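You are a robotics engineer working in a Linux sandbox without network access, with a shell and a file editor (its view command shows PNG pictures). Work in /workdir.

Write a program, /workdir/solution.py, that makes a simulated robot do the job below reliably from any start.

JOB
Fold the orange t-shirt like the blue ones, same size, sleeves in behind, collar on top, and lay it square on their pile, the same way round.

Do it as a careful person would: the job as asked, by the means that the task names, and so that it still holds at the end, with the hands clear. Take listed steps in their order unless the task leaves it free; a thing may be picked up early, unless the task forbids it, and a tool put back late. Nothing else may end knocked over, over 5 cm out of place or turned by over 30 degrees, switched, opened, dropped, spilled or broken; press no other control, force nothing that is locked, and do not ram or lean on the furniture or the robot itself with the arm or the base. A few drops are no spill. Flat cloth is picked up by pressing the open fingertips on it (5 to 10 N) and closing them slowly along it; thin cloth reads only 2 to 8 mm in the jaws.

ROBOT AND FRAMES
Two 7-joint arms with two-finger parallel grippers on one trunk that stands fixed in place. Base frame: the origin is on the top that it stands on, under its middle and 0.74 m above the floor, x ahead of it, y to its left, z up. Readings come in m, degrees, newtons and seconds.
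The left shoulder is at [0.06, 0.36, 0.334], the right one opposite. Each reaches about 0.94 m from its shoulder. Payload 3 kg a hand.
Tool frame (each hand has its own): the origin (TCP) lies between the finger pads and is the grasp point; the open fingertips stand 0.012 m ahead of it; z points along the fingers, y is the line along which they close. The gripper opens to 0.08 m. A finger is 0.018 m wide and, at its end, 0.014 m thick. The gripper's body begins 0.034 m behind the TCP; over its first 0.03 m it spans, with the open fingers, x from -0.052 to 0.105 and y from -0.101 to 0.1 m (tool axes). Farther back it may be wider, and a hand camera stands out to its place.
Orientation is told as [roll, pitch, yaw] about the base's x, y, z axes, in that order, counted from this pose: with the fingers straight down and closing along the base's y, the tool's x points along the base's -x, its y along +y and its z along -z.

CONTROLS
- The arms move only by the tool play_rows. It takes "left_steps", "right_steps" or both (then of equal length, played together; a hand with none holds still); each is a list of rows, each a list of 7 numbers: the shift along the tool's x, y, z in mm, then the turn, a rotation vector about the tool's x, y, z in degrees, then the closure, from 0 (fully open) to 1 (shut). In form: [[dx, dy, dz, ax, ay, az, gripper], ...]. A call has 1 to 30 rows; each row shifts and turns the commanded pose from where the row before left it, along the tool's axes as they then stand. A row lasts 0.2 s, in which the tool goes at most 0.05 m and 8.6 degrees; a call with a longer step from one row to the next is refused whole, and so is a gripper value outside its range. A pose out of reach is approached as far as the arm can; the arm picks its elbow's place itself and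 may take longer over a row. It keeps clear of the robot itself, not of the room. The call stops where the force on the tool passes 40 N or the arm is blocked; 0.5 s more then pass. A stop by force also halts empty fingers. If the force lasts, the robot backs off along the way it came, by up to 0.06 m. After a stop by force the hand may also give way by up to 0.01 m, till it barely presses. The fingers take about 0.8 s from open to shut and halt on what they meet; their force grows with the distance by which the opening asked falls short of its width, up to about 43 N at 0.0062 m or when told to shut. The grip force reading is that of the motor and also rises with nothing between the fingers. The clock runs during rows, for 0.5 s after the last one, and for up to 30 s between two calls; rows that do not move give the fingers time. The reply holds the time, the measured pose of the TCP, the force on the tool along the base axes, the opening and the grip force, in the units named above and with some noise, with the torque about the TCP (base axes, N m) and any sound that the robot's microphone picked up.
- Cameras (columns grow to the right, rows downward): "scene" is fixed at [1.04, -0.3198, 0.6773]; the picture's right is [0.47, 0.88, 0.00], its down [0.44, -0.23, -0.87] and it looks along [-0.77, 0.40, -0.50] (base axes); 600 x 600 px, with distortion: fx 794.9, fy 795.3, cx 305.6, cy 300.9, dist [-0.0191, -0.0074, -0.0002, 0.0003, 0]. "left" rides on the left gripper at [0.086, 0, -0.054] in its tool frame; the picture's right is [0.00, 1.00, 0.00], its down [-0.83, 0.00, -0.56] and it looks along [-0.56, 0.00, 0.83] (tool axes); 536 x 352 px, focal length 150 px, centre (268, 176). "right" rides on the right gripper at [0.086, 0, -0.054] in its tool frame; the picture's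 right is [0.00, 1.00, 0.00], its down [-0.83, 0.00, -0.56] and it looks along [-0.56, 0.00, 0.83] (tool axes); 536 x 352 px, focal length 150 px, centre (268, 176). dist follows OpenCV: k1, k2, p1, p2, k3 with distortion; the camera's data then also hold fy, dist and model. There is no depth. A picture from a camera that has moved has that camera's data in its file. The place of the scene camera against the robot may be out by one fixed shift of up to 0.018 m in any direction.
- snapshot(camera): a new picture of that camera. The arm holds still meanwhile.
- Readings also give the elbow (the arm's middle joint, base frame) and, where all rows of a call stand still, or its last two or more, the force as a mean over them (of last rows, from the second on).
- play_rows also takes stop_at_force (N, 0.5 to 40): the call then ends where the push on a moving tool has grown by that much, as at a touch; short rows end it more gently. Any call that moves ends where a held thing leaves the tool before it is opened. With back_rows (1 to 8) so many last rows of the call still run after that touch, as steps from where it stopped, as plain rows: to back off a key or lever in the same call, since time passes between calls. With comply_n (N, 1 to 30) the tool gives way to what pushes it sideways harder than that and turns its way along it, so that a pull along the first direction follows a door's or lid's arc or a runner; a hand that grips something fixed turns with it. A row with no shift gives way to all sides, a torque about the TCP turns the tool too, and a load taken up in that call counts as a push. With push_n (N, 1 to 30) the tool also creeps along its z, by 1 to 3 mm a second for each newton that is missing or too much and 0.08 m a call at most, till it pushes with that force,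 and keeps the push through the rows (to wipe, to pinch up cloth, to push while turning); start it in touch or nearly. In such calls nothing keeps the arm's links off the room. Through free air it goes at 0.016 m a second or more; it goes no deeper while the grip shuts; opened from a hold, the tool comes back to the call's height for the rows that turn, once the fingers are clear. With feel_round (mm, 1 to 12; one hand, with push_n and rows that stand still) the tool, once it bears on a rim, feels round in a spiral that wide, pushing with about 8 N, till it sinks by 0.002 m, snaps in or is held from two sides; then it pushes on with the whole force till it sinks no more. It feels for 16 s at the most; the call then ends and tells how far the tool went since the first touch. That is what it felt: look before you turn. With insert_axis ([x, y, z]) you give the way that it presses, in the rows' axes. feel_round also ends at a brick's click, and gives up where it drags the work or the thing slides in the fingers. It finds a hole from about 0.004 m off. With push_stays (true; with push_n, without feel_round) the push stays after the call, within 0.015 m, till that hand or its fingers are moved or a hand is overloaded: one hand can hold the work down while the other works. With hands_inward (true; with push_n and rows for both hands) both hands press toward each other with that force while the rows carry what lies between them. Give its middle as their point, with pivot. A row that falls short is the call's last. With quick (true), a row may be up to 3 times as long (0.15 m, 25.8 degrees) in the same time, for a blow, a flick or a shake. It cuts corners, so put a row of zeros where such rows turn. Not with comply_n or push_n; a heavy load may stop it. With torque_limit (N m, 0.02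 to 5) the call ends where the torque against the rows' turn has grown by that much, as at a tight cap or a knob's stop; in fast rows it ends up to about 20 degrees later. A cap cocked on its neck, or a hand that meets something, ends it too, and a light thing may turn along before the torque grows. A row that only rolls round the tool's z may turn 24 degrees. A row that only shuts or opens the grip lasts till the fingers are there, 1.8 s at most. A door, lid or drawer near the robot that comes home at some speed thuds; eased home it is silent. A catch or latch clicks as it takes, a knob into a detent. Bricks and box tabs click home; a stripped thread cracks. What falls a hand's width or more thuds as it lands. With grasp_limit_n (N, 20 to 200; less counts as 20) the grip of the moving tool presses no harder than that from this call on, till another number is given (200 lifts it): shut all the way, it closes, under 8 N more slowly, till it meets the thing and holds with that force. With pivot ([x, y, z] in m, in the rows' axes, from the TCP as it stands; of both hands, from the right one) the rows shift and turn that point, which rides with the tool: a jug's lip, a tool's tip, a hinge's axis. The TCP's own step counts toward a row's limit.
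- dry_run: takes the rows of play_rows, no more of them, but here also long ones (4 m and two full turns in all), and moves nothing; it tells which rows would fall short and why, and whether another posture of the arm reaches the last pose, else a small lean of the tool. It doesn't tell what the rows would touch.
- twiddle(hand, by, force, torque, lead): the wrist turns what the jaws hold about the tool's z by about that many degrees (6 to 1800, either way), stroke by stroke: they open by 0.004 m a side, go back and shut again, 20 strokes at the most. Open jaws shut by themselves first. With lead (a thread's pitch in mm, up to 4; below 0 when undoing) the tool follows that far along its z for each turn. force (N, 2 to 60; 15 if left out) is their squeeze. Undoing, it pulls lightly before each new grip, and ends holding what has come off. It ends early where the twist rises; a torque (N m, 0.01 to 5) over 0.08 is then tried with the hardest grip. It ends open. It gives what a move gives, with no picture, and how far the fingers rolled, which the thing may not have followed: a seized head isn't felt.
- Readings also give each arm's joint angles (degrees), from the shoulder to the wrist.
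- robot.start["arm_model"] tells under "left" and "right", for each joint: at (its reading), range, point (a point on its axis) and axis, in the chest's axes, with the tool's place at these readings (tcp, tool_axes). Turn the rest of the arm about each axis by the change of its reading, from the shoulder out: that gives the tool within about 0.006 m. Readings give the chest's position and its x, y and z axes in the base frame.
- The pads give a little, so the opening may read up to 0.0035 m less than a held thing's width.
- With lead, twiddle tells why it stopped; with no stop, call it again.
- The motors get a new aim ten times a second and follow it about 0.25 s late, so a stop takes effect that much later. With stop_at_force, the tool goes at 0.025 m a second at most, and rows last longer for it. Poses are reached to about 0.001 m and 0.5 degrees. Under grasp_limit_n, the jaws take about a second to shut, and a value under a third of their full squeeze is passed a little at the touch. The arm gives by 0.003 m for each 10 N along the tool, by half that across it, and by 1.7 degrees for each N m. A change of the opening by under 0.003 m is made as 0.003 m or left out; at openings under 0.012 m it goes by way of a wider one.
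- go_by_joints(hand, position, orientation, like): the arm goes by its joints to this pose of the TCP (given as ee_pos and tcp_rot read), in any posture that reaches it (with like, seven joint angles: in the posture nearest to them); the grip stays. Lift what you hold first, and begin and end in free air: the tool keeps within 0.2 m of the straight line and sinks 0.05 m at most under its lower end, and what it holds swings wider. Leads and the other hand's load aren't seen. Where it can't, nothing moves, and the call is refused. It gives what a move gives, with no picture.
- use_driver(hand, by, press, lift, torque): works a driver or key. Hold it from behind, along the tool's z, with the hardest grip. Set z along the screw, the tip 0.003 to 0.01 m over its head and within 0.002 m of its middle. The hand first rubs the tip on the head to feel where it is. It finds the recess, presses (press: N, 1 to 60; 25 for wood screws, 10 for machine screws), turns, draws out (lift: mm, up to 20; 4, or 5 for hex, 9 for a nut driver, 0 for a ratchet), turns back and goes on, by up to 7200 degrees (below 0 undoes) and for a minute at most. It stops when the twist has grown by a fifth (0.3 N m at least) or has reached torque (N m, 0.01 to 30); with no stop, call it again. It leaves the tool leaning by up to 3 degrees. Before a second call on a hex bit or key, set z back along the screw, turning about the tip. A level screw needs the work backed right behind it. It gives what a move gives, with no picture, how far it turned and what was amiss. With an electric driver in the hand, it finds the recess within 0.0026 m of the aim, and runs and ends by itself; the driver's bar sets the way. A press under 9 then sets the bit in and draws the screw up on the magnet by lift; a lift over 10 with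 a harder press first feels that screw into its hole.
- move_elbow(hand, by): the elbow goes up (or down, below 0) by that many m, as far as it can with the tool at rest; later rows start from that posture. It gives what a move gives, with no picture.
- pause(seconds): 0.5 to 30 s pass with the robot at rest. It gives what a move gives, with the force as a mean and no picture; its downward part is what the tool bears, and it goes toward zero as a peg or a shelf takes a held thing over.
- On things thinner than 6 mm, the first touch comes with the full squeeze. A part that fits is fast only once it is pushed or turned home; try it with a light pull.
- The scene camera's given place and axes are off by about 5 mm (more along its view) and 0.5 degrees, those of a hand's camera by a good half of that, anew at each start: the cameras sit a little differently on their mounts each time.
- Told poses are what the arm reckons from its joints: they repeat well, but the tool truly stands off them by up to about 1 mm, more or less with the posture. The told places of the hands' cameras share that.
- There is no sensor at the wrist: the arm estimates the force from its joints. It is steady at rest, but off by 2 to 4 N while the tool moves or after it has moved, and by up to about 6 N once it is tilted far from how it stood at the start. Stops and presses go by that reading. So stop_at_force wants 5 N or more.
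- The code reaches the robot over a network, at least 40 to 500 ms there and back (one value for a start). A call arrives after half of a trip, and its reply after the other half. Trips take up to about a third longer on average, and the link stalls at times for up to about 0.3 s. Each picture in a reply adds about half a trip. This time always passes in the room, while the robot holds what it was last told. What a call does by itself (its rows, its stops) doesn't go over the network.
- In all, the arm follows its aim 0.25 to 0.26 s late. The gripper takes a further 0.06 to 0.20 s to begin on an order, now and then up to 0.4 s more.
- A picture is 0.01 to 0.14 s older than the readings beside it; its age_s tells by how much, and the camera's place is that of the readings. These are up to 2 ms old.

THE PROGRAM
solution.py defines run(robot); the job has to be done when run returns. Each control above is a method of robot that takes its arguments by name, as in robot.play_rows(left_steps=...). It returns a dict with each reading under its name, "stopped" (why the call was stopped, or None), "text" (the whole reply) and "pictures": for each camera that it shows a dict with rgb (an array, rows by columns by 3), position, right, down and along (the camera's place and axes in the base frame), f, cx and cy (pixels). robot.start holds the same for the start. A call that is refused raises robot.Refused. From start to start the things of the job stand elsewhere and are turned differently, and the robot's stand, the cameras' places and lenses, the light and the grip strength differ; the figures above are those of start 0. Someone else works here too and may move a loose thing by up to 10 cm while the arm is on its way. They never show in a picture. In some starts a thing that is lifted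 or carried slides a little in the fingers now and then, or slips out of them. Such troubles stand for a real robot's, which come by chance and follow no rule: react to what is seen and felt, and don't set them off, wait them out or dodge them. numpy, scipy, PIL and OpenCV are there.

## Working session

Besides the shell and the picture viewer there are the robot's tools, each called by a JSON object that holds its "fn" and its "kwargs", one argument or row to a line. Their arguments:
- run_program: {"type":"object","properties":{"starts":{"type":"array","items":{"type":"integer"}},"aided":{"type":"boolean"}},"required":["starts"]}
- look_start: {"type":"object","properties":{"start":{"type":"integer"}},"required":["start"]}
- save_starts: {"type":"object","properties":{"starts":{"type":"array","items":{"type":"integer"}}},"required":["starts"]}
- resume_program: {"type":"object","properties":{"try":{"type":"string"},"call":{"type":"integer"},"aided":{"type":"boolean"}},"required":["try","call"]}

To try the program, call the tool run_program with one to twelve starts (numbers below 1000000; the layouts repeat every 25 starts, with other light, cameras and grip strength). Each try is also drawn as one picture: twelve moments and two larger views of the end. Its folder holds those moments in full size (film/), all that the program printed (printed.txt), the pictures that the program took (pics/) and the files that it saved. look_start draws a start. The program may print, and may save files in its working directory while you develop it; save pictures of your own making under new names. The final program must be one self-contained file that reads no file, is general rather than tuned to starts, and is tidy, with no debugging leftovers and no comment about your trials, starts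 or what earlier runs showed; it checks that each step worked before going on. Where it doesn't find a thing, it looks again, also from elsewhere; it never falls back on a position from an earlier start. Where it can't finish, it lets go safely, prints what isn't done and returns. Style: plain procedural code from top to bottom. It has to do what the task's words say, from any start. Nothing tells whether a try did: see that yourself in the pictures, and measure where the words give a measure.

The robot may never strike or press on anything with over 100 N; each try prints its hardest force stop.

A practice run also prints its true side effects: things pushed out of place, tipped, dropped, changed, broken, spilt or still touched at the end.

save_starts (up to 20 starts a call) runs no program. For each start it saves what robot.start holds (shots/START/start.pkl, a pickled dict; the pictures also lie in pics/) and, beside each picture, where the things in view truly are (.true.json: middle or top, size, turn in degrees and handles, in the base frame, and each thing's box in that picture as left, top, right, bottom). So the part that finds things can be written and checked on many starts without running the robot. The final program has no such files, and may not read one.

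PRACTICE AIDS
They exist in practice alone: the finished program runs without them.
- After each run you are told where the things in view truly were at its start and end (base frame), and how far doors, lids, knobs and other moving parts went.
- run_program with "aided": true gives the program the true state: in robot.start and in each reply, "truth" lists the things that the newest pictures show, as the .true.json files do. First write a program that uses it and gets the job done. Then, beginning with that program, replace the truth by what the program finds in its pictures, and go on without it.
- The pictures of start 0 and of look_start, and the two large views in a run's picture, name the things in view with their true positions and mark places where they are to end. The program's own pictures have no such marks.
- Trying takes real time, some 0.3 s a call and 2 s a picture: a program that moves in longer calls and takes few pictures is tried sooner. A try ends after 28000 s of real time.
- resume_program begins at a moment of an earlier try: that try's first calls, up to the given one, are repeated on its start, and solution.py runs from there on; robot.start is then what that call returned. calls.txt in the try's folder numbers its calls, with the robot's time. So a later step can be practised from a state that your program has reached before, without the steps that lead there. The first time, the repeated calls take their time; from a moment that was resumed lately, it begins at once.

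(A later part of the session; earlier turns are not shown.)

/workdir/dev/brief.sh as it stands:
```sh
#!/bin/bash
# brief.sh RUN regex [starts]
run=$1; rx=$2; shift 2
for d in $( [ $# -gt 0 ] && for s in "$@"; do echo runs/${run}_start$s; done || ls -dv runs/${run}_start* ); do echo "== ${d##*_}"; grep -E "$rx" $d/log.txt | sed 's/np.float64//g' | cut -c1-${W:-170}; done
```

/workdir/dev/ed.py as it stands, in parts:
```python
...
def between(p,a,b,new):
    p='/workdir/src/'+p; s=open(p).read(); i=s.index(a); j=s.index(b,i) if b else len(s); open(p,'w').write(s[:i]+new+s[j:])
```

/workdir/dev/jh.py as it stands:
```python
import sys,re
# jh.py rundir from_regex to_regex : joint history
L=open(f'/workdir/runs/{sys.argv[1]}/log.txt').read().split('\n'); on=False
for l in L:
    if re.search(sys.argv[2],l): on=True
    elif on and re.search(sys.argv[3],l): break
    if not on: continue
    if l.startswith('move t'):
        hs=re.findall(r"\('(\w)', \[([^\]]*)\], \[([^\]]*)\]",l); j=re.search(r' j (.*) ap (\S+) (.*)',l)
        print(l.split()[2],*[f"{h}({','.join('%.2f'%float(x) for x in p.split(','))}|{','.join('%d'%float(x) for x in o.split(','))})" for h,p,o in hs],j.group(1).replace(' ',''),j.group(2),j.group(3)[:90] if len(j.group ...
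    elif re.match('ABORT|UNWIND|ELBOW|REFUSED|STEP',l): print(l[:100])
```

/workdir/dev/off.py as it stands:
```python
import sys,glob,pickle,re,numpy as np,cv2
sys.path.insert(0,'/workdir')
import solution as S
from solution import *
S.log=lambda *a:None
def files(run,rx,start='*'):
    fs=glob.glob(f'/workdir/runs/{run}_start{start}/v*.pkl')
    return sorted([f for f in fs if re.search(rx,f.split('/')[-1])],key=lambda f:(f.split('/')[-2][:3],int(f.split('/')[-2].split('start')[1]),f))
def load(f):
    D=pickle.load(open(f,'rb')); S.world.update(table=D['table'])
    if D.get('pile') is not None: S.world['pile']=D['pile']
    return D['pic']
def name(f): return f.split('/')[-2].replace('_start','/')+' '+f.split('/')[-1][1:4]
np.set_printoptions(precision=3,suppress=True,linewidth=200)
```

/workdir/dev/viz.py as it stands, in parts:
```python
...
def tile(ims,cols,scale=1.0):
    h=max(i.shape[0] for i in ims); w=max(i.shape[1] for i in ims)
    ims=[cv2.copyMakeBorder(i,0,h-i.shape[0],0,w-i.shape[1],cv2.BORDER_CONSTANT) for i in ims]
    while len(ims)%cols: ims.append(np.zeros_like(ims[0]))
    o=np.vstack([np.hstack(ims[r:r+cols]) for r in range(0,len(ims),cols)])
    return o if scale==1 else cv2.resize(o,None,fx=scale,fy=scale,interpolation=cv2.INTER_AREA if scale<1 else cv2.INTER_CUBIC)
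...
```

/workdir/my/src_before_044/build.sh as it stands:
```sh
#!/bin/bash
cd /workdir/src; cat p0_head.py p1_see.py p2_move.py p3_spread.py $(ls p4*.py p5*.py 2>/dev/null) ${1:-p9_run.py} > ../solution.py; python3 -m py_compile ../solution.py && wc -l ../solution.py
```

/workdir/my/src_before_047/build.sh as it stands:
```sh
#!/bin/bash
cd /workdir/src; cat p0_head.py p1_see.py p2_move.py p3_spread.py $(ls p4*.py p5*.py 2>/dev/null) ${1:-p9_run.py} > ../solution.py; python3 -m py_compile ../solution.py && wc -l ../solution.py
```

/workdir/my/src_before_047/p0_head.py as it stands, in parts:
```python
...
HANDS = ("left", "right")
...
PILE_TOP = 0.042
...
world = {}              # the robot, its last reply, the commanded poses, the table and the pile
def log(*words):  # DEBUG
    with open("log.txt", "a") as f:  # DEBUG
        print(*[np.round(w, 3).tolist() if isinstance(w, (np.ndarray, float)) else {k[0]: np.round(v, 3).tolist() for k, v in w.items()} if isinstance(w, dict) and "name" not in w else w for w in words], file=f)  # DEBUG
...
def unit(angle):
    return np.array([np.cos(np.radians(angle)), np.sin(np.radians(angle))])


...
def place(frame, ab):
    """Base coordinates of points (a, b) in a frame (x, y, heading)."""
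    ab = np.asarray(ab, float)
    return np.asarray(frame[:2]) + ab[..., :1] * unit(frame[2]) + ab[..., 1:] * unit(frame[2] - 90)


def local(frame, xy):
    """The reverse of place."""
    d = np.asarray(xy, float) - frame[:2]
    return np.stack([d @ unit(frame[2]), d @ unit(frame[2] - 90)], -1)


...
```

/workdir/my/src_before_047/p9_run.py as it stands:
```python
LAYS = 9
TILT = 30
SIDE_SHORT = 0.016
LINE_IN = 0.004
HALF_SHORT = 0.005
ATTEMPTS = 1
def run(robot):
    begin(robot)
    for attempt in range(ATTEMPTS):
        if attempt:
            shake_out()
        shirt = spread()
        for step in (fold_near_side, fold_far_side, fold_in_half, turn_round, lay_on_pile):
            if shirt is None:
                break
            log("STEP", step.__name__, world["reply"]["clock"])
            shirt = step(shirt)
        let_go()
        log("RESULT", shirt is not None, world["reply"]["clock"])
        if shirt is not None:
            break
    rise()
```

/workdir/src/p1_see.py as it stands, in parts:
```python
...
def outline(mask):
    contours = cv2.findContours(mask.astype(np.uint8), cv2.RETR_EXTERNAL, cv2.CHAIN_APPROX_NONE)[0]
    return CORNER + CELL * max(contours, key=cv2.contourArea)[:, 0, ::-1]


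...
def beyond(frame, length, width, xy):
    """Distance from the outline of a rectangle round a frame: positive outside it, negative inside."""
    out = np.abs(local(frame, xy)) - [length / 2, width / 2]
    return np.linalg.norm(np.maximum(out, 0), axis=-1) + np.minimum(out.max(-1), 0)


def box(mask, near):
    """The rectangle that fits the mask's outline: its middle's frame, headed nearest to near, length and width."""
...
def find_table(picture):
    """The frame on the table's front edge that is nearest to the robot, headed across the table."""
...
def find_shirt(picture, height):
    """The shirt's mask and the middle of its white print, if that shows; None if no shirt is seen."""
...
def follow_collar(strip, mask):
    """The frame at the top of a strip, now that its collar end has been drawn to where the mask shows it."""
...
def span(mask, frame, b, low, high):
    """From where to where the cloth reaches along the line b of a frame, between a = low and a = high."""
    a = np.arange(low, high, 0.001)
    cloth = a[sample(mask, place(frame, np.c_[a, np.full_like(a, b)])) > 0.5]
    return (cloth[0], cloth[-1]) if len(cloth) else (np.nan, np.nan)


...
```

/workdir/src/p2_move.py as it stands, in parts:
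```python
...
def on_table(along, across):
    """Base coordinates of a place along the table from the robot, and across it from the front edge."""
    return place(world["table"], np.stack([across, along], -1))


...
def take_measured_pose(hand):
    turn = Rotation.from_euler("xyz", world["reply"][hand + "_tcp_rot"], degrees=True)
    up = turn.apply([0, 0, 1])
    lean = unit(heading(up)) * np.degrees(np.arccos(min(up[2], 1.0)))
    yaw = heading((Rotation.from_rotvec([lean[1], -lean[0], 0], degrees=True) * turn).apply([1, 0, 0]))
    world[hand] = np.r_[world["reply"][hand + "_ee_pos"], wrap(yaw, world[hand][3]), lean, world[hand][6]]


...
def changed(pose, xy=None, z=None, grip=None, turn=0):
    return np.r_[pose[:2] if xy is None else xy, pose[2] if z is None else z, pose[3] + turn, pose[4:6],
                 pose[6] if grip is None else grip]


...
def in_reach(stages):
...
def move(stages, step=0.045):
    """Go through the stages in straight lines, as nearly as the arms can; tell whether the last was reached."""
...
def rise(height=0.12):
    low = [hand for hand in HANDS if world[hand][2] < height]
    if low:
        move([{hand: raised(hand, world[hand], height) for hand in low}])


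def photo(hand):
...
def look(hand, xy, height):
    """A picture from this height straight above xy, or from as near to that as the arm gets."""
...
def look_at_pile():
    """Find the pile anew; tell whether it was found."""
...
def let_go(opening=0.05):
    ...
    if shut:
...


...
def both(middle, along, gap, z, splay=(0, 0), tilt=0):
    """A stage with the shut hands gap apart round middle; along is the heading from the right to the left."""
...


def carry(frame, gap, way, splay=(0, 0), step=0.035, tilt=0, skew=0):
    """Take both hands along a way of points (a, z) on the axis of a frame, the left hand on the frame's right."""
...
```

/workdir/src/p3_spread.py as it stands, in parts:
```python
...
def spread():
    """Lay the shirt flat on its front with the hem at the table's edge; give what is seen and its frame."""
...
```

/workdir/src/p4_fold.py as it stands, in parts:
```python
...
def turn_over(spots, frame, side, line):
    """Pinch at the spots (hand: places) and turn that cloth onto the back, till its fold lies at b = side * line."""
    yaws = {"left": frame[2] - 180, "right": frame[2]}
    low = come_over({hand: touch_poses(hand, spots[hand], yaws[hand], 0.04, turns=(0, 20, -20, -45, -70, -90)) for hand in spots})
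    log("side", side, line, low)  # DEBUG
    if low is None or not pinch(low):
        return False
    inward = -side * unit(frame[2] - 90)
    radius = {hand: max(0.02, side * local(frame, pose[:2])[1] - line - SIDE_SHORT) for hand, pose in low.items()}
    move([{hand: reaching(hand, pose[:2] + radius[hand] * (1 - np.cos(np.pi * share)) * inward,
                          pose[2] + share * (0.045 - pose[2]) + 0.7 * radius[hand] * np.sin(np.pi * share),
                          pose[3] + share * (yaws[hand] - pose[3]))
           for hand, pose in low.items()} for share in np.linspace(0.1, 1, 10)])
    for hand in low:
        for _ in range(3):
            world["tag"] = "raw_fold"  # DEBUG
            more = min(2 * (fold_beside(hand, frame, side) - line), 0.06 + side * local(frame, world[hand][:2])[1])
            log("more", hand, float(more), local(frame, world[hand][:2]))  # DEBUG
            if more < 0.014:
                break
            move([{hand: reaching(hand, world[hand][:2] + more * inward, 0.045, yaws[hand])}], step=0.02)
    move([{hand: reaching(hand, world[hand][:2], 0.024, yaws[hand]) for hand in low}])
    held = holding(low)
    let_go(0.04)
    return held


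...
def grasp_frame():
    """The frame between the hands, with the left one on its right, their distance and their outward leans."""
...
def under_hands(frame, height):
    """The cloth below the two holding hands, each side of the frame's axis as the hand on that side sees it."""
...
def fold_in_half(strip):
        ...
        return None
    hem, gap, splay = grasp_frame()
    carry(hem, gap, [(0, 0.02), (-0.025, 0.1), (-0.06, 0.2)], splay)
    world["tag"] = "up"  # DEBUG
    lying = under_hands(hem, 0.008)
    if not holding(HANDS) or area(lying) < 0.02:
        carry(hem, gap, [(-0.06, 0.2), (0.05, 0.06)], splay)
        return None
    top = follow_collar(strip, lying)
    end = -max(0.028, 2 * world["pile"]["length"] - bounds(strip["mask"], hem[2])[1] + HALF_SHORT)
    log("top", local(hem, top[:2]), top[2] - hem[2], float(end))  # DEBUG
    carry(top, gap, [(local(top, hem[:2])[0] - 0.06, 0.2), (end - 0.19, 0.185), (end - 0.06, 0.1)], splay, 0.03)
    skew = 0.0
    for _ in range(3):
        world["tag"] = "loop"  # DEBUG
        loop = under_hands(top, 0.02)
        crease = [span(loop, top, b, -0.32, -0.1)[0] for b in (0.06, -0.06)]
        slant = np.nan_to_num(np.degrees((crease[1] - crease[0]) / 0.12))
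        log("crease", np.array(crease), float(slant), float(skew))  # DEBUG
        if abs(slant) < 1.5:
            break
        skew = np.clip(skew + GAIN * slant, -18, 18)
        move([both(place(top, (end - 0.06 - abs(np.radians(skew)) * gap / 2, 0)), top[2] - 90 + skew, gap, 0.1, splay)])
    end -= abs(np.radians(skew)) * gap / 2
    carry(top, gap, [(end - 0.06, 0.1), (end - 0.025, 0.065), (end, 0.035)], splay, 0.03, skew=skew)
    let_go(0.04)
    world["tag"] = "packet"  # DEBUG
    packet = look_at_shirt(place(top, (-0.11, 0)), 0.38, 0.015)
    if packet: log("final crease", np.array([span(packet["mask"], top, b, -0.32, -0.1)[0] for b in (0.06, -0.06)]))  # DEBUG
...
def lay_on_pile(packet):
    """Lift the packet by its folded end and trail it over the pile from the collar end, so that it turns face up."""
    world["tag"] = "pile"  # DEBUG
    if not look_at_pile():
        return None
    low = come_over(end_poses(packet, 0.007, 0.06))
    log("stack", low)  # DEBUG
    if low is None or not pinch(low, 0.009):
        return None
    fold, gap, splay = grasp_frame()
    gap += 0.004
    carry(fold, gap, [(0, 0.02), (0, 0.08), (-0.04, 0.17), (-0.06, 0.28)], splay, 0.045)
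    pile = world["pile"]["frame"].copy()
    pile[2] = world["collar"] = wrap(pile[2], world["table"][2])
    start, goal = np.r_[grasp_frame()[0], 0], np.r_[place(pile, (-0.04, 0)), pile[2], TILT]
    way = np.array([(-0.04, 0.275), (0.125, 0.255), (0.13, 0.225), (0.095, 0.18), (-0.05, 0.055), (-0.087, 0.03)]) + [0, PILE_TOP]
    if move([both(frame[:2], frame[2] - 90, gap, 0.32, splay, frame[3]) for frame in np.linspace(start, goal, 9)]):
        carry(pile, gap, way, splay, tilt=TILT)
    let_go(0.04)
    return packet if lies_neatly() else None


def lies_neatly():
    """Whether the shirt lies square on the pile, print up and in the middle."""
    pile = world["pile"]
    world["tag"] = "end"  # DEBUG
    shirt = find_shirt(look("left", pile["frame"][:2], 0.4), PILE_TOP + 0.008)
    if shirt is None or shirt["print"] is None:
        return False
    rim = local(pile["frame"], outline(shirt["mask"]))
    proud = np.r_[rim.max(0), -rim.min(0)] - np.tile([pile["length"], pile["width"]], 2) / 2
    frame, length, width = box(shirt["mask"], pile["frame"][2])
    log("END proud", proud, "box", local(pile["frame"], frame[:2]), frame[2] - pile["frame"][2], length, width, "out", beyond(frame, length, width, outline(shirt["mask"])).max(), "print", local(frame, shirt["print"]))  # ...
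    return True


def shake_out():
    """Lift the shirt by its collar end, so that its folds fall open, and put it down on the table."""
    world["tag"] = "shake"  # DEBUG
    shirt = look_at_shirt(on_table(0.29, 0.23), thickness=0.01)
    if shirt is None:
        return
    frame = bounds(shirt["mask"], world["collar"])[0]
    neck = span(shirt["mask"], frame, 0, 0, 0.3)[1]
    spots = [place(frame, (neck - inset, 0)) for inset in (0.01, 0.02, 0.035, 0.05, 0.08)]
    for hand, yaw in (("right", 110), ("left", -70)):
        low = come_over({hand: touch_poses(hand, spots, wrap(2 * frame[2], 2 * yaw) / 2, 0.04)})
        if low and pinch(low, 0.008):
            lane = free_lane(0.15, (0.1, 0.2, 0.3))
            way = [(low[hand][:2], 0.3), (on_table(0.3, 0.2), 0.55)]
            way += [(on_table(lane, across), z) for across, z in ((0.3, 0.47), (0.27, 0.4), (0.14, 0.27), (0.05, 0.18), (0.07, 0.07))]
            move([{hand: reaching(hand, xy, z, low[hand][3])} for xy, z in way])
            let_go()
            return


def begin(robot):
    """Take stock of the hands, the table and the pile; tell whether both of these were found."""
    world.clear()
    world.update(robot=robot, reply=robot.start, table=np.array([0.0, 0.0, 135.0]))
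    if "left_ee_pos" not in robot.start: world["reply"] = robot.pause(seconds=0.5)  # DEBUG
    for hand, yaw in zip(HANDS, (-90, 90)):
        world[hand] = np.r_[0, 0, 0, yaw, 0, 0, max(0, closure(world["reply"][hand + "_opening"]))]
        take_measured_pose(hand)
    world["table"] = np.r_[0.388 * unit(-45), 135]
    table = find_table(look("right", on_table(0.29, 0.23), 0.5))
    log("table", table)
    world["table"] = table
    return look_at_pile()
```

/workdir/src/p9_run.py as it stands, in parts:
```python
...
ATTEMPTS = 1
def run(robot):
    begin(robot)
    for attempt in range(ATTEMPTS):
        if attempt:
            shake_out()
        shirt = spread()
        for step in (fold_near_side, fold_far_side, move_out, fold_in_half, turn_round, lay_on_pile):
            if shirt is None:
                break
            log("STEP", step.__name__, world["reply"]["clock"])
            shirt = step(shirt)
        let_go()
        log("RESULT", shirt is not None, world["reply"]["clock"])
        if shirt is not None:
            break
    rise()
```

View /workdir/my/a.png

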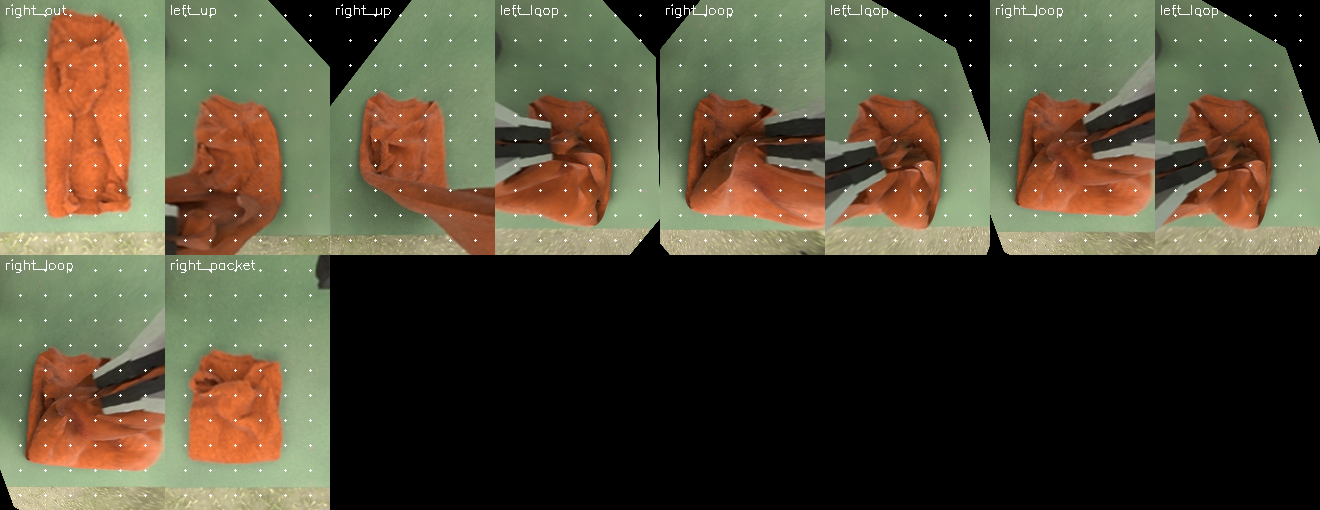

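```bash
cd /workdir; python3 dev/jh.py 049_start42 '^stack' 'END' | tail -12; grep -B1 '^ABORT' runs/049_start42/log.txt | cut -c300-900; grep '^pile' runs/049_start42/log.txt | tail -1;  H=0.25 FLOW=1 python3 dev/close.py 049 's0|out|packet|turned|end' 330 5
```

```text
326.4 l(0.33,0.11,0.02|-142,5,4) r(0.22,0.03,0.02|38,-10,-7) [22,19,18,-109][28,28,29,105] 0.178 
327.2 l(0.33,0.11,0.02|-142,5,4) [22,19,18,-109][28,28,29,105] 0.178 
332.8 l(0.33,0.11,0.02|-142,5,4) r(0.22,0.03,0.02|38,-10,-7) [24,19,16,-109][28,28,29,105] 0.178 
335.6 l(0.36,0.07,0.28|-142,5,4) r(0.25,-0.02,0.28|38,-10,-7) [17,-19,25,-112][34,-32,30,12] 0.184 
340.0 l(0.61,0.39,0.32|-164,17,-11) r(0.48,0.35,0.32|16,-8,-52) [-1,12,2,-160][32,41,35,20] 0.175 
343.1 l(0.57,0.55,0.29|-164,22,-17) r(0.44,0.50,0.30|16,-12,-40) [-9,8,-5,-168][65,78,5,43] 0.175 ['right hand out of reach, approached as far as the arm can: row 6 (row 6: the arm is stre
344.1 l(0.57,0.55,0.26|-164,22,-17) r(0.44,0.50,0.29|16,-12,-40) [-8,12,-5,-164][65,78,6,43] 0.175 ['right hand out of reach, approached as far as the arm can: row 1 (row 1: the arm is stre
ABORT
345.3 l(0.57,0.55,0.26|-164,19,-22) r(0.44,0.50,0.29|16,-22,-61) [-8,12,-5,-165][65,77,6,43] 0.156 
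351.4 r(0.68,-0.40,0.34|90,0,0) [-8,12,-5,-165][-55,24,60,-80] 0.719 
UNWIND right 354.9 [6.1, 13.9, -10.8, 100.8, 2.6, 65.9, -95.7] None
358.0 l(0.54,0.35,0.32|-90,0,-20) [2,-10,6,-71][6,14,-11,-96] 0.638 
w 1 (row 1: the arm is stretched; short by 0.03 m and 1.0 degrees)']

pile [0.536, 0.411, 106.039] 0.224 0.184
```

View /workdir/my/a.png

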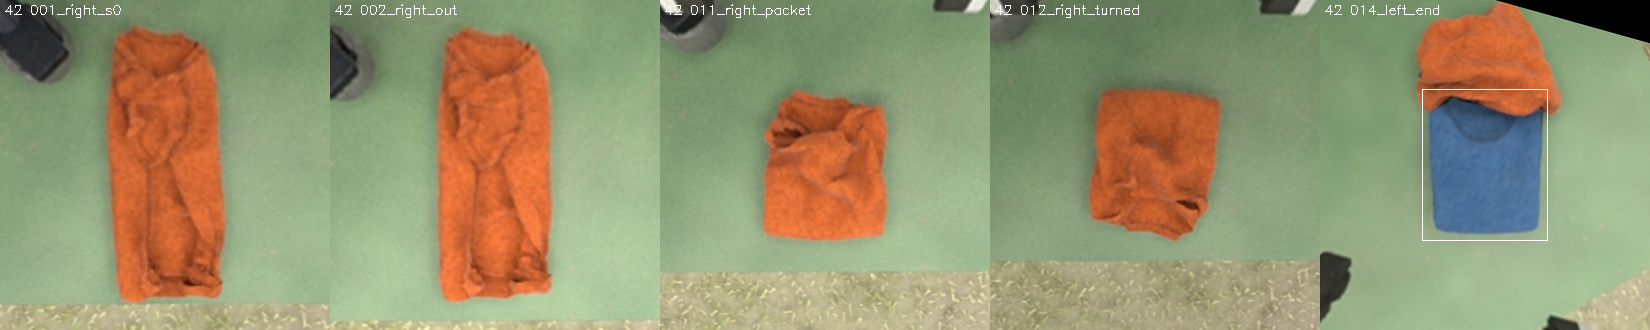

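```bash
cd /workdir; ls shots | tr '\n' ' '; cat > my/t2.py <<'E'
import sys,json; sys.path.insert(0,'/workdir/dev')
from off import *
import os
for s in sorted(os.listdir('shots'),key=int)[:25]:
    D=pickle.load(open(f'shots/{s}/start.pkl','rb')); out=[]
    for h in HANDS:
        p=dict(D['pictures'][h],opening=0.08); t=find_table(p)
        out.append(None if t is None else (round(float(np.linalg.norm(t[:2])),3),float(t[2])))
    print(s,out,end='; ')
E
python3 my/t2.py; grep -h '^table' runs/045_*/log.txt | tr '\n' ' '
```

```text
0 1 10 11 12 13 14 15 16 17 18 19 2 20 21 22 23 24 3 4 5 6 7 8 9 0 [(0.391, 136.0), (0.419, 139.0)]; 1 [(0.388, 134.0), (0.394, 135.0)]; 2 [(0.385, 135.0), (0.4, 136.0)]; 3 [(0.391, 136.0), (0.403, 136.0)]; 4 [(0.4, 137.0), (0.422, 138.0)]; 5 [(0.385, 135.0), (0.397, 136.0)]; 6 [(0.394, 136.0), (0.394, 136.0)]; 7 [(0.385, 135.0), (0.394, 136.0)]; 8 [(0.394, 136.0), (0.403, 136.0)]; 9 [(0.385, 135.0), (0.403, 136.0)]; 10 [(0.394, 135.0), (0.394, 135.0)]; 11 [(0.397, 136.0), (0.393, 137.0)]; 12 [(0.388, 135.0), (0.397, 137.0)]; 13 [(0.419, 138.0), (0.419, 138.0)]; 14 [(0.397, 136.0), (0.4, 136.0)]; 15 [(0.388, 135.0), (0.394, 136.0)]; 16 [(0.394, 135.0), (0.428, 139.0)]; 17 [(0.394, 136.0), (0.394, 136.0)]; 18 [(0.397, 136.0), (0.409, 138.0)]; 19 [(0.4, 137.0), (0.406, 137.0)]; 20 [(0.4, 136.0), (0.397, 136.0)]; 21 [(0.394, 136.0), (0.394, 135.0)]; 22 [(0.391, 136.0), (0.4, 136.0)]; 23 [(0.4, 137.0), (0.391, 135.0)]; 24 [(0.379, 133.0), (0.422, 139.0)]; table [0.279, -0.279, 135.0] table [0.279, -0.279, 135.0] table [0.274, -0.274, 135.0] table [0.279, -0.279, 135.0] table [0.274, -0.274, 135.0] table [0.276, -0.276, 135.0] table [0.276, -0.276, 135.0] table [0.281, -0.281, 135.0] table [0.272, -0.272, 135.0] table [0.274, -0.274, 135.0] table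 [0.274, -0.274, 135.0] table [0.276, -0.276, 135.0] 
```

```bash
cd /workdir; python3 - <<'E'
import sys; sys.path.insert(0,'/workdir/dev')
from ed import *
between('p4_fold.py','''    top = follow_collar(strip, lying)''','''    let_go(0.04)
    world["tag"] = "packet"''','''    top = follow_collar(strip, lying)
    log("top", local(hem, top[:2]), top[2] - hem[2])  # DEBUG
    carry(top, gap, [(local(top, hem[:2])[0] - 0.06, 0.2), (-0.22, 0.185), (-0.09, 0.1)], splay, 0.03)
    world["tag"] = "loop"  # DEBUG
    loop = under_hands(top, 0.02)
    wanted = -world["pile"]["length"] - 0.014
    crease = np.nan_to_num([span(loop, top, b, -0.32, -0.1)[0] for b in (0.06, -0.06)], nan=wanted)
    ends = -0.03 + 2 * (wanted - crease)
    skew = np.clip(np.degrees((ends[0] - ends[1]) / gap), -20, 20)
    end = np.clip(ends.mean(), -0.075, -0.022 - np.radians(abs(skew)) * gap / 2)
    log("crease", crease, ends, float(end), float(skew))  # DEBUG
    carry(top, gap, [(-0.09, 0.1), (end - 0.02, 0.065), (end, 0.035)], splay, 0.03, skew=skew)
''')
between('p4_fold.py','''    start, goal = np.r_[grasp_frame()[0], 0]''','def shake_out','''    start, goal = np.r_[grasp_frame()[0], 0], np.r_[place(pile, (-0.04, 0)), pile[2], TILT]
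    if move([both(frame[:2], frame[2] - 90, gap, 0.32, splay, frame[3]) for frame in np.linspace(start, goal, 9)]):
        for reach in np.arange(0.13, 0.075, -0.01):
            way = np.array([(-0.04, 0.275), (reach - 0.005, 0.255), (reach, 0.225), (min(reach - 0.01, 0.095), 0.18),
                            (-0.05, 0.055), (-0.087, 0.03)]) + [0, PILE_TOP]
            if in_reach([both(place(pile, (a, 0)), pile[2] - 90, gap, z, splay, TILT) for a, z in way[1:4]]):
                break
        log("reach", float(reach))  # DEBUG
        carry(pile, gap, way, splay, tilt=TILT)
    let_go(0.04)
    return packet if lies_neatly() else None


def lies_neatly():
    """Whether the shirt lies square on the pile and has its size, with the print up and in the middle."""
    pile = world["pile"]
    world["tag"] = "end"  # DEBUG
    shirt = find_shirt(look("left", pile["frame"][:2], 0.4), PILE_TOP + 0.008)
    if shirt is None or shirt["print"] is None:
        return False
    rim, size = outline(shirt["mask"]), np.array([pile["length"], pile["width"]])
    ab = local(pile["frame"], rim)
    proud = np.r_[ab.max(0), -ab.min(0)] - np.tile(size, 2) / 2
    frame, length, width = box(shirt["mask"], pile["frame"][2])
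    log("END proud", proud, "box", local(pile["frame"], frame[:2]), frame[2] - pile["frame"][2], length, width, "out", beyond(frame, length, width, rim).max(), "print", local(frame, shirt["print"]))  # DEBUG
    return (proud.max() < 0.017 and proud.min() > -0.023 and np.abs([length, width] - size).max() < 0.024
            and beyond(frame, length, width, rim).max() < 0.015 and abs(local(frame, shirt["print"])[1]) < 0.025)


''')
between('p4_fold.py','def begin(robot)',None,'''def look_at_table():
    """Find the table's front edge, first from where the hands are, then from above it; tell whether it was found."""
    for hand, lift in (("left", 0), ("right", 0), ("right", 0.08), ("right", 0.08)):
        if lift:
            move([{hand: changed(world[hand], z=world[hand][2] + lift)}])
        rough = find_table(photo(hand))
        if rough is not None:
            world["table"] = rough
            fine = find_table(look("right", on_table(0.29, 0.23), 0.5))
            world["table"] = rough if fine is None else fine
            log("table", rough, world["table"])  # DEBUG
            return True
    return False


def fold_and_stack():
    """One go at the whole job; give what is left undone, or None."""
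    shirt = spread()
    if shirt is None:
        return "the orange shirt could not be spread out"
    for step, undone in ((fold_near_side, "its first side is not folded in"),
                         (fold_far_side, "its second side is not folded in"),
                         (move_out, "it is not folded in half"),
                         (fold_in_half, "it is not folded in half"),
                         (turn_round, "it is folded, but not on the pile"),
                         (lay_on_pile, "it does not lie neatly on the pile")):
        log("STEP", step.__name__, world["reply"]["clock"])  # DEBUG
        shirt = step(shirt)
        if shirt is None:
            return undone
    return None


''')
open('/workdir/src/p9_run.py','w').write('''def run(robot):
    world.clear()
    world.update(robot=robot, reply=robot.start, collar=0.0)
    world["table"] = np.r_[0.388 * unit(-45), 135]  # DEBUG
    for hand, yaw in zip(HANDS, (-90, 90)):
        world[hand] = np.r_[0, 0, 0, yaw, 0, 0, 0]
        take_measured_pose(hand)
    if not (look_at_table() and look_at_pile()):
        print("Not done: the table or the pile of blue shirts was not found.")
        return
    for attempt in range(ATTEMPTS):
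        if attempt:
            shake_out()
        undone = fold_and_stack()
        let_go()
        log("RESULT", undone, world["reply"]["clock"])  # DEBUG
        if undone is None:
            break
    rise()
    print(f"Not done: {undone}." if undone else "The shirt lies folded on the pile.")


LAYS = 9
TILT = 30
SIDE_SHORT = 0.012
LINE_IN = 0.004
ATTEMPTS = 1
''')
E
src/build.sh
```

```text
1169 ../solution.py
```

{"fn": "run_program", "kwargs": {
  "starts": [33,46,26,32,36,40,42,25,29,47]
}}

```text
start 33: the program ran to its end; ended at 372 s after 215 calls; force stops 0; side effects: none; picture: runs/050_start33/film.png
truly, at the start (base frame, m): orange t-shirt middle [0.27, -0.017, 0.026], its own corners (two of the hem, then the upper outer ends) [[0.262, 0.0, 0.001], [0.247, -0.066, 0.001], [0.239, -0.107, 0.005], [0.272, 0.082, 0.001]], the middle of its top edge [0.192, -0.102, 0.001], 24% lying open; folded blue t-shirt middle [0.356, 0.254, 0.031], turned 35.0 degrees; folded blue t-shirt middle [0.36, 0.27, 0.01], turned 32.0 degrees
truly, at the end (base frame, m): orange t-shirt middle [0.364, 0.236, 0.058], its own corners (two of the hem, then the upper outer ends) [[0.301, 0.299, 0.065], [0.383, 0.331, 0.047], [0.306, 0.252, 0.069], [0.38, 0.256, 0.046]], the middle of its top edge [0.289, 0.329, 0.043], 27% lying open; folded blue t-shirt middle [0.356, 0.254, 0.031], turned 35.0 degrees; folded blue t-shirt middle [0.36, 0.27, 0.01], turned 32.0 degrees
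The shirt lies folded on the pile.

start 46: the program ran to its end; ended at 537 s after 352 calls; force stops 0; side effects: pressed on fence east with the arm or base; picture: runs/050_start46/film.png
truly, at the start (base frame, m): orange t-shirt middle [0.247, 0.047, 0.026], its own corners (two of the hem, then the upper outer ends) [[0.233, 0.059, 0.001], [0.244, -0.007, 0.001], [0.252, -0.048, 0.005], [0.211, 0.139, 0.001]], the middle of its top edge [0.207, -0.061, 0.001], 24% lying open; folded blue t-shirt middle [0.45, 0.21, 0.031], turned 61.0 degrees; folded blue t-shirt middle [0.44, 0.218, 0.01], turned 59.0 degrees
truly, at the end (base frame, m): orange t-shirt middle [0.468, 0.199, 0.059], its own corners (two of the hem, then the upper outer ends) [[0.383, 0.19, 0.058], [0.428, 0.272, 0.045], [0.41, 0.171, 0.071], [0.425, 0.213, 0.062]], the middle of its top edge [0.364, 0.263, 0.043], 28% lying open; folded blue t-shirt middle [0.452, 0.208, 0.031], turned 63.0 degrees; folded blue t-shirt middle [0.441, 0.218, 0.01], turned 59.0 degrees
The shirt lies folded on the pile.

start 26: the program ran to its end; ended at 389 s after 215 calls; force stops 0; side effects: none; picture: runs/050_start26/film.png
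truly, at the start (base frame, m): orange t-shirt middle [0.253, 0.049, 0.026], its own corners (two of the hem, then the upper outer ends) [[0.247, 0.068, 0.001], [0.223, 0.006, 0.001], [0.207, -0.034, 0.005], [0.271, 0.147, 0.001]], the middle of its top edge [0.162, -0.021, 0.001], 24% lying open; folded blue t-shirt middle [0.495, 0.166, 0.031], turned 50.0 degrees; folded blue t-shirt middle [0.489, 0.179, 0.01], turned 47.0 degrees
truly, at the end (base frame, m): orange t-shirt middle [0.246, 0.03, 0.008], its own corners (two of the hem, then the upper outer ends) [[0.473, -0.046, 0.017], [0.335, -0.178, 0.013], [0.133, 0.07, 0.025], [0.33, 0.228, 0.022]], the middle of its top edge [0.09, 0.158, 0.002], 67% lying open
Not done: its first side is not folded in.

start 32: the program ran to its end; ended at 268 s after 158 calls; force stops 0; side effects: none; picture: runs/050_start32/film.png
truly, at the start (base frame, m): orange t-shirt middle [0.428, 0.144, 0.026], its own corners (two of the hem, then the upper outer ends) [[0.416, 0.159, 0.001], [0.417, 0.092, 0.001], [0.417, 0.05, 0.005], [0.408, 0.241, 0.001]], the middle of its top edge [0.371, 0.045, 0.001], 24% lying open; folded blue t-shirt middle [0.665, 0.395, 0.031], turned 38.0 degrees; folded blue t-shirt middle [0.669, 0.412, 0.01], turned 35.0 degrees
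truly, at the end (base frame, m): orange t-shirt middle [0.243, 0.06, 0.01], its own corners (two of the hem, then the upper outer ends) [[0.41, -0.003, 0.004], [0.363, -0.125, 0.007], [0.111, 0.062, 0.036], [0.206, 0.206, 0.014]], the middle of its top edge [0.085, 0.164, 0.002], 61% lying open; folded blue t-shirt middle [0.665, 0.395, 0.031], turned 38.0 degrees; folded blue t-shirt middle [0.669, 0.412, 0.01], turned 35.0 degrees
Not done: its first side is not folded in.

start 36: the program ran to its end; ended at 310 s after 194 calls; force stops 0; side effects: none; picture: runs/050_start36/film.png
truly, at the start (base frame, m): orange t-shirt middle [0.268, -0.036, 0.026], its own corners (two of the hem, then the upper outer ends) [[0.26, -0.019, 0.001], [0.244, -0.084, 0.001], [0.235, -0.125, 0.005], [0.271, 0.063, 0.001]], the middle of its top edge [0.188, -0.119, 0.001], 24% lying open; folded blue t-shirt middle [0.481, 0.207, 0.031], turned 46.0 degrees; folded blue t-shirt middle [0.479, 0.22, 0.01], turned 43.0 degrees
truly, at the end (base frame, m): orange t-shirt middle [0.323, -0.005, 0.014], its own corners (two of the hem, then the upper outer ends) [[0.34, -0.093, 0.007], [0.427, -0.06, 0.028], [0.292, -0.039, 0.009], [0.27, -0.059, 0.017]], the middle of its top edge [0.388, -0.105, 0.002], 26% lying open; folded blue t-shirt middle [0.481, 0.206, 0.031], turned 46.0 degrees; folded blue t-shirt middle [0.479, 0.22, 0.01], turned 43.0 degrees
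Not done: it does not lie neatly on the pile.

start 40: the program ran to its end; ended at 426 s after 228 calls; force stops 0; side effects: none; picture: runs/050_start40/film.png
truly, at the start (base frame, m): orange t-shirt middle [0.331, 0.115, 0.026], its own corners (two of the hem, then the upper outer ends) [[0.323, 0.132, 0.001], [0.309, 0.066, 0.001], [0.301, 0.025, 0.005], [0.332, 0.214, 0.001]], the middle of its top edge [0.255, 0.03, 0.001], 24% lying open; folded blue t-shirt middle [0.529, 0.412, 0.031], turned 72.0 degrees; folded blue t-shirt middle [0.524, 0.425, 0.01], turned 69.0 degrees
truly, at the end (base frame, m): orange t-shirt middle [0.557, 0.407, 0.061], its own corners (two of the hem, then the upper outer ends) [[0.433, 0.363, 0.046], [0.481, 0.432, 0.051], [0.516, 0.397, 0.069], [0.557, 0.44, 0.062]], the middle of its top edge [0.459, 0.453, 0.043], 25% lying open; folded blue t-shirt middle [0.529, 0.412, 0.031], turned 72.0 degrees; folded blue t-shirt middle [0.524, 0.425, 0.01], turned 69.0 degrees
The shirt lies folded on the pile.

start 42: the program ran to its end; ended at 357 s after 221 calls; force stops 0; side effects: none; picture: runs/050_start42/film.png
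truly, at the start (base frame, m): orange t-shirt middle [0.31, 0.085, 0.026], its own corners (two of the hem, then the upper outer ends) [[0.305, 0.104, 0.001], [0.279, 0.042, 0.001], [0.264, 0.003, 0.005], [0.329, 0.182, 0.001]], the middle of its top edge [0.219, 0.016, 0.001], 24% lying open; folded blue t-shirt middle [0.537, 0.408, 0.031], turned 16.0 degrees; folded blue t-shirt middle [0.54, 0.415, 0.01], turned 13.0 degrees
truly, at the end (base frame, m): orange t-shirt middle [0.543, 0.393, 0.06], its own corners (two of the hem, then the upper outer ends) [[0.47, 0.47, 0.053], [0.592, 0.45, 0.051], [0.5, 0.43, 0.066], [0.558, 0.408, 0.059]], the middle of its top edge [0.526, 0.519, 0.043], 28% lying open; folded blue t-shirt middle [0.537, 0.408, 0.031], turned 16.0 degrees; folded blue t-shirt middle [0.54, 0.415, 0.01], turned 13.0 degrees
The shirt lies folded on the pile.

start 25: the program ran to its end; ended at 356 s after 194 calls; force stops 0; side effects: none; picture: runs/050_start25/film.png
truly, at the start (base frame, m): orange t-shirt middle [0.247, -0.043, 0.026], its own corners (two of the hem, then the upper outer ends) [[0.24, -0.026, 0.001], [0.221, -0.09, 0.001], [0.211, -0.131, 0.005], [0.254, 0.055, 0.001]], the middle of its top edge [0.164, -0.123, 0.001], 24% lying open; folded blue t-shirt middle [0.373, 0.261, 0.031], turned 66.0 degrees; folded blue t-shirt middle [0.365, 0.271, 0.01], turned 63.0 degrees
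truly, at the end (base frame, m): orange t-shirt middle [0.331, -0.007, 0.014], its own corners (two of the hem, then the upper outer ends) [[0.382, -0.103, 0.008], [0.425, -0.048, 0.027], [0.306, -0.016, 0.018], [0.326, -0.051, 0.008]], the middle of its top edge [0.405, -0.096, 0.005], 25% lying open; folded blue t-shirt middle [0.373, 0.261, 0.031], turned 66.0 degrees; folded blue t-shirt middle [0.365, 0.271, 0.01], turned 63.0 degrees
Not done: it does not lie neatly on the pile.

start 29: the program ran to its end; ended at 245 s after 160 calls; force stops 0; side effects: none; picture: runs/050_start29/film.png
truly, at the start (base frame, m): orange t-shirt middle [0.372, 0.044, 0.026], its own corners (two of the hem, then the upper outer ends) [[0.368, 0.062, 0.001], [0.339, 0.002, 0.001], [0.322, -0.036, 0.005], [0.396, 0.14, 0.001]], the middle of its top edge [0.277, -0.021, 0.001], 24% lying open; folded blue t-shirt middle [0.542, 0.295, 0.031], turned 17.0 degrees; folded blue t-shirt middle [0.544, 0.303, 0.01], turned 14.0 degrees
truly, at the end (base frame, m): orange t-shirt middle [0.273, 0.048, 0.009], its own corners (two of the hem, then the upper outer ends) [[0.418, -0.05, 0.012], [0.398, -0.101, 0.004], [0.208, 0.107, 0.017], [0.261, 0.106, 0.016]], the middle of its top edge [0.116, 0.172, 0.002], 48% lying open; folded blue t-shirt middle [0.542, 0.295, 0.031], turned 17.0 degrees; folded blue t-shirt middle [0.544, 0.303, 0.01], turned 14.0 degrees
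Not done: it is not folded in half.

start 47: the program ran to its end; ended at 361 s after 224 calls; force stops 0; side effects: none; picture: runs/050_start47/film.png
truly, at the start (base frame, m): orange t-shirt middle [0.275, -0.012, 0.026], its own corners (two of the hem, then the upper outer ends) [[0.264, 0.004, 0.001], [0.257, -0.062, 0.001], [0.254, -0.104, 0.005], [0.265, 0.087, 0.001]], the middle of its top edge [0.207, -0.105, 0.001], 24% lying open; folded blue t-shirt middle [0.449, 0.184, 0.031], turned 65.0 degrees; folded blue t-shirt middle [0.44, 0.194, 0.01], turned 62.0 degrees
truly, at the end (base frame, m): orange t-shirt middle [0.463, 0.173, 0.056], its own corners (two of the hem, then the upper outer ends) [[0.354, 0.151, 0.046], [0.452, 0.281, 0.065], [0.421, 0.164, 0.054], [0.443, 0.161, 0.047]], the middle of its top edge [0.355, 0.231, 0.043], 30% lying open; folded blue t-shirt middle [0.449, 0.183, 0.031], turned 65.0 degrees; folded blue t-shirt middle [0.441, 0.193, 0.01], turned 63.0 degrees
Not done: it does not lie neatly on the pile.
```

```bash
cd /workdir; W=130 dev/brief.sh 050 '^(crease|final|END|ABORT|reach|near edge|edges|stack None|half None)'; H=0.16 FLOW=1 python3 dev/close.py 050 '_end' 300 5
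```

```text
== start25
near edge [0.091, 0.088, 0.082, 0.077, 0.067] [0.375, -0.152, 135.651] 0.96 lane 0.165 off [[-0.003, -0.007], [-0.003, -0.011]]
edges [[0.074, 0.076, 0.073, 0.067, 0.057], [0.107, 0.106, 0.115, 0.11, 0.101]]
crease [-0.239, -0.223] [-0.035, -0.067] -0.051 13.383
final crease [-0.21, -0.216]
stack None
== start26
ABORT
ABORT
near edge [0.057, 0.068, 0.079, 0.102, 0.097] [0.35, -0.183, 121.151] 1.0 lane 0.165 off [[-0.008, -0.047], [-0.018, 0.032]]
near edge [0.058, 0.068, 0.08, 0.097, 0.093] [0.377, -0.147, 132.844] 1.0 lane 0.165 off [[-0.001, -0.002], [-0.001, 0.01]]
== start29
near edge [0.079, 0.075, 0.076, 0.072, 0.065] [0.391, -0.13, 135.756] 0.96 lane 0.19 off [[0.001, -0.006], [0.001, -0.01]]
edges [[0.065, 0.064, 0.063, 0.061, 0.052], [0.113, 0.106, 0.106, 0.108, 0.114]]
== start32
ABORT for elbow
ABORT for elbow
ABORT
near edge [0.059, 0.063, 0.063, 0.064, 0.079] [0.358, -0.146, 127.228] 0.881 lane 0.19 off [[0.003, -0.04], [-0.0, 0.005]]
near edge [0.052, 0.062, 0.066, 0.067, 0.081] [0.381, -0.128, 131.977] 0.897 lane 0.19 off [[-0.0, -0.011], [-0.0, 0.007]]
== start33
near edge [0.079, 0.081, 0.086, 0.094, 0.086] [0.358, -0.164, 127.942] 0.976 lane 0.165 off [[-0.003, -0.028], [-0.005, 0.013]]
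edges [[0.061, 0.071, 0.08, 0.089, 0.083], [0.115, 0.108, 0.102, 0.108, 0.082]]
crease [-0.226, -0.214] [-0.052, -0.076] -0.064 10.262
final crease [-0.21, -0.21]
reach 0.13
END proud [-0.0, 0.006, 0.007, 0.013] box [-0.008, -0.005] 0.205 0.215 0.194 out 0.012 print [-0.038, 0.001]
== start36
ABORT
near edge [0.095, 0.092, 0.09, 0.097, 0.094] [0.368, -0.145, 134.365] 0.984 lane 0.165 off [[0.003, -0.007], [0.003, -0.003]]
edges [[0.081, 0.082, 0.082, 0.085, 0.08], [0.107, 0.104, 0.098, 0.099, 0.091]]
crease [-0.209, -0.218] [-0.09, -0.072] -0.075 -7.113
final crease [-0.214, -0.221]
stack None
== start40
ABORT
ABORT
near edge [0.075, 0.08, 0.08, 0.078, 0.078] [0.383, -0.13, 135.083] 1.0 lane 0.19 off [[-0.003, -0.011], [-0.003, -0.012]]
edges [[0.058, 0.069, 0.071, 0.071, 0.072], [0.113, 0.097, 0.096, 0.097, 0.091]]
crease [-0.236, -0.221] [-0.041, -0.071] -0.056 12.827
final crease [-0.195, -0.21]
reach 0.13
END proud [-0.021, 0.01, 0.016, 0.013] box [-0.022, -0.001] 2.341 0.206 0.193 out 0.013 print [-0.033, 0.023]
== start42
near edge [0.076, 0.088, 0.087, 0.085, 0.086] [0.394, -0.124, 135.527] 1.0 lane 0.19 off [[-0.004, -0.005], [-0.004, -0.003]]
edges [[0.062, 0.076, 0.08, 0.08, 0.08], [0.095, 0.103, 0.107, 0.102, 0.091]]
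crease [-0.237, -0.229] [-0.031, -0.047] -0.039 6.841
final crease [-0.211, -0.215]
reach 0.12
END proud [0.009, 0.008, 0.013, 0.003] box [-0.0, 0.005] -2.843 0.226 0.186 out 0.009 print [-0.024, 0.012]
== start46
ABORT
ABORT
ABORT
near edge [0.087, 0.085, 0.079, 0.079, 0.078] [0.376, -0.161, 134.091] 1.0 lane 0.165 off [[-0.017, -0.013], [-0.017, -0.008]]
edges [[0.071, 0.074, 0.074, 0.072, 0.069], [0.108, 0.109, 0.103, 0.105, 0.1]]
crease [-0.243, -0.228] [-0.021, -0.051] -0.037 12.827
final crease [-0.203, -0.216]
reach 0.13
END proud [0.0, 0.005, 0.007, 0.006] box [-0.008, -0.002] -0.238 0.223 0.188 out 0.01 print [-0.028, 0.01]
== start47
near edge [0.101, 0.096, 0.092, 0.09, 0.084] [0.393, -0.159, 135.08] 1.0 lane 0.165 off [[-0.025, 0.0], [-0.025, 0.0]]
ABORT
near edge [0.095, 0.093, 0.089, 0.086, 0.081] [0.377, -0.157, 133.474] 1.0 lane 0.165 off [[-0.011, -0.009], [-0.011, -0.001]]
edges [[0.082, 0.079, 0.074, 0.069, 0.06], [0.105, 0.099, 0.099, 0.103, 0.105]]
crease [-0.235, -0.24] [-0.04, -0.03] -0.035 -3.924
final crease [-0.216, -0.214]
reach 0.13
END proud [-0.001, 0.01, 0.006, 0.021] box [-0.006, -0.006] 2.665 0.224 0.199 out 0.012 print [-0.034, 0.0]
```

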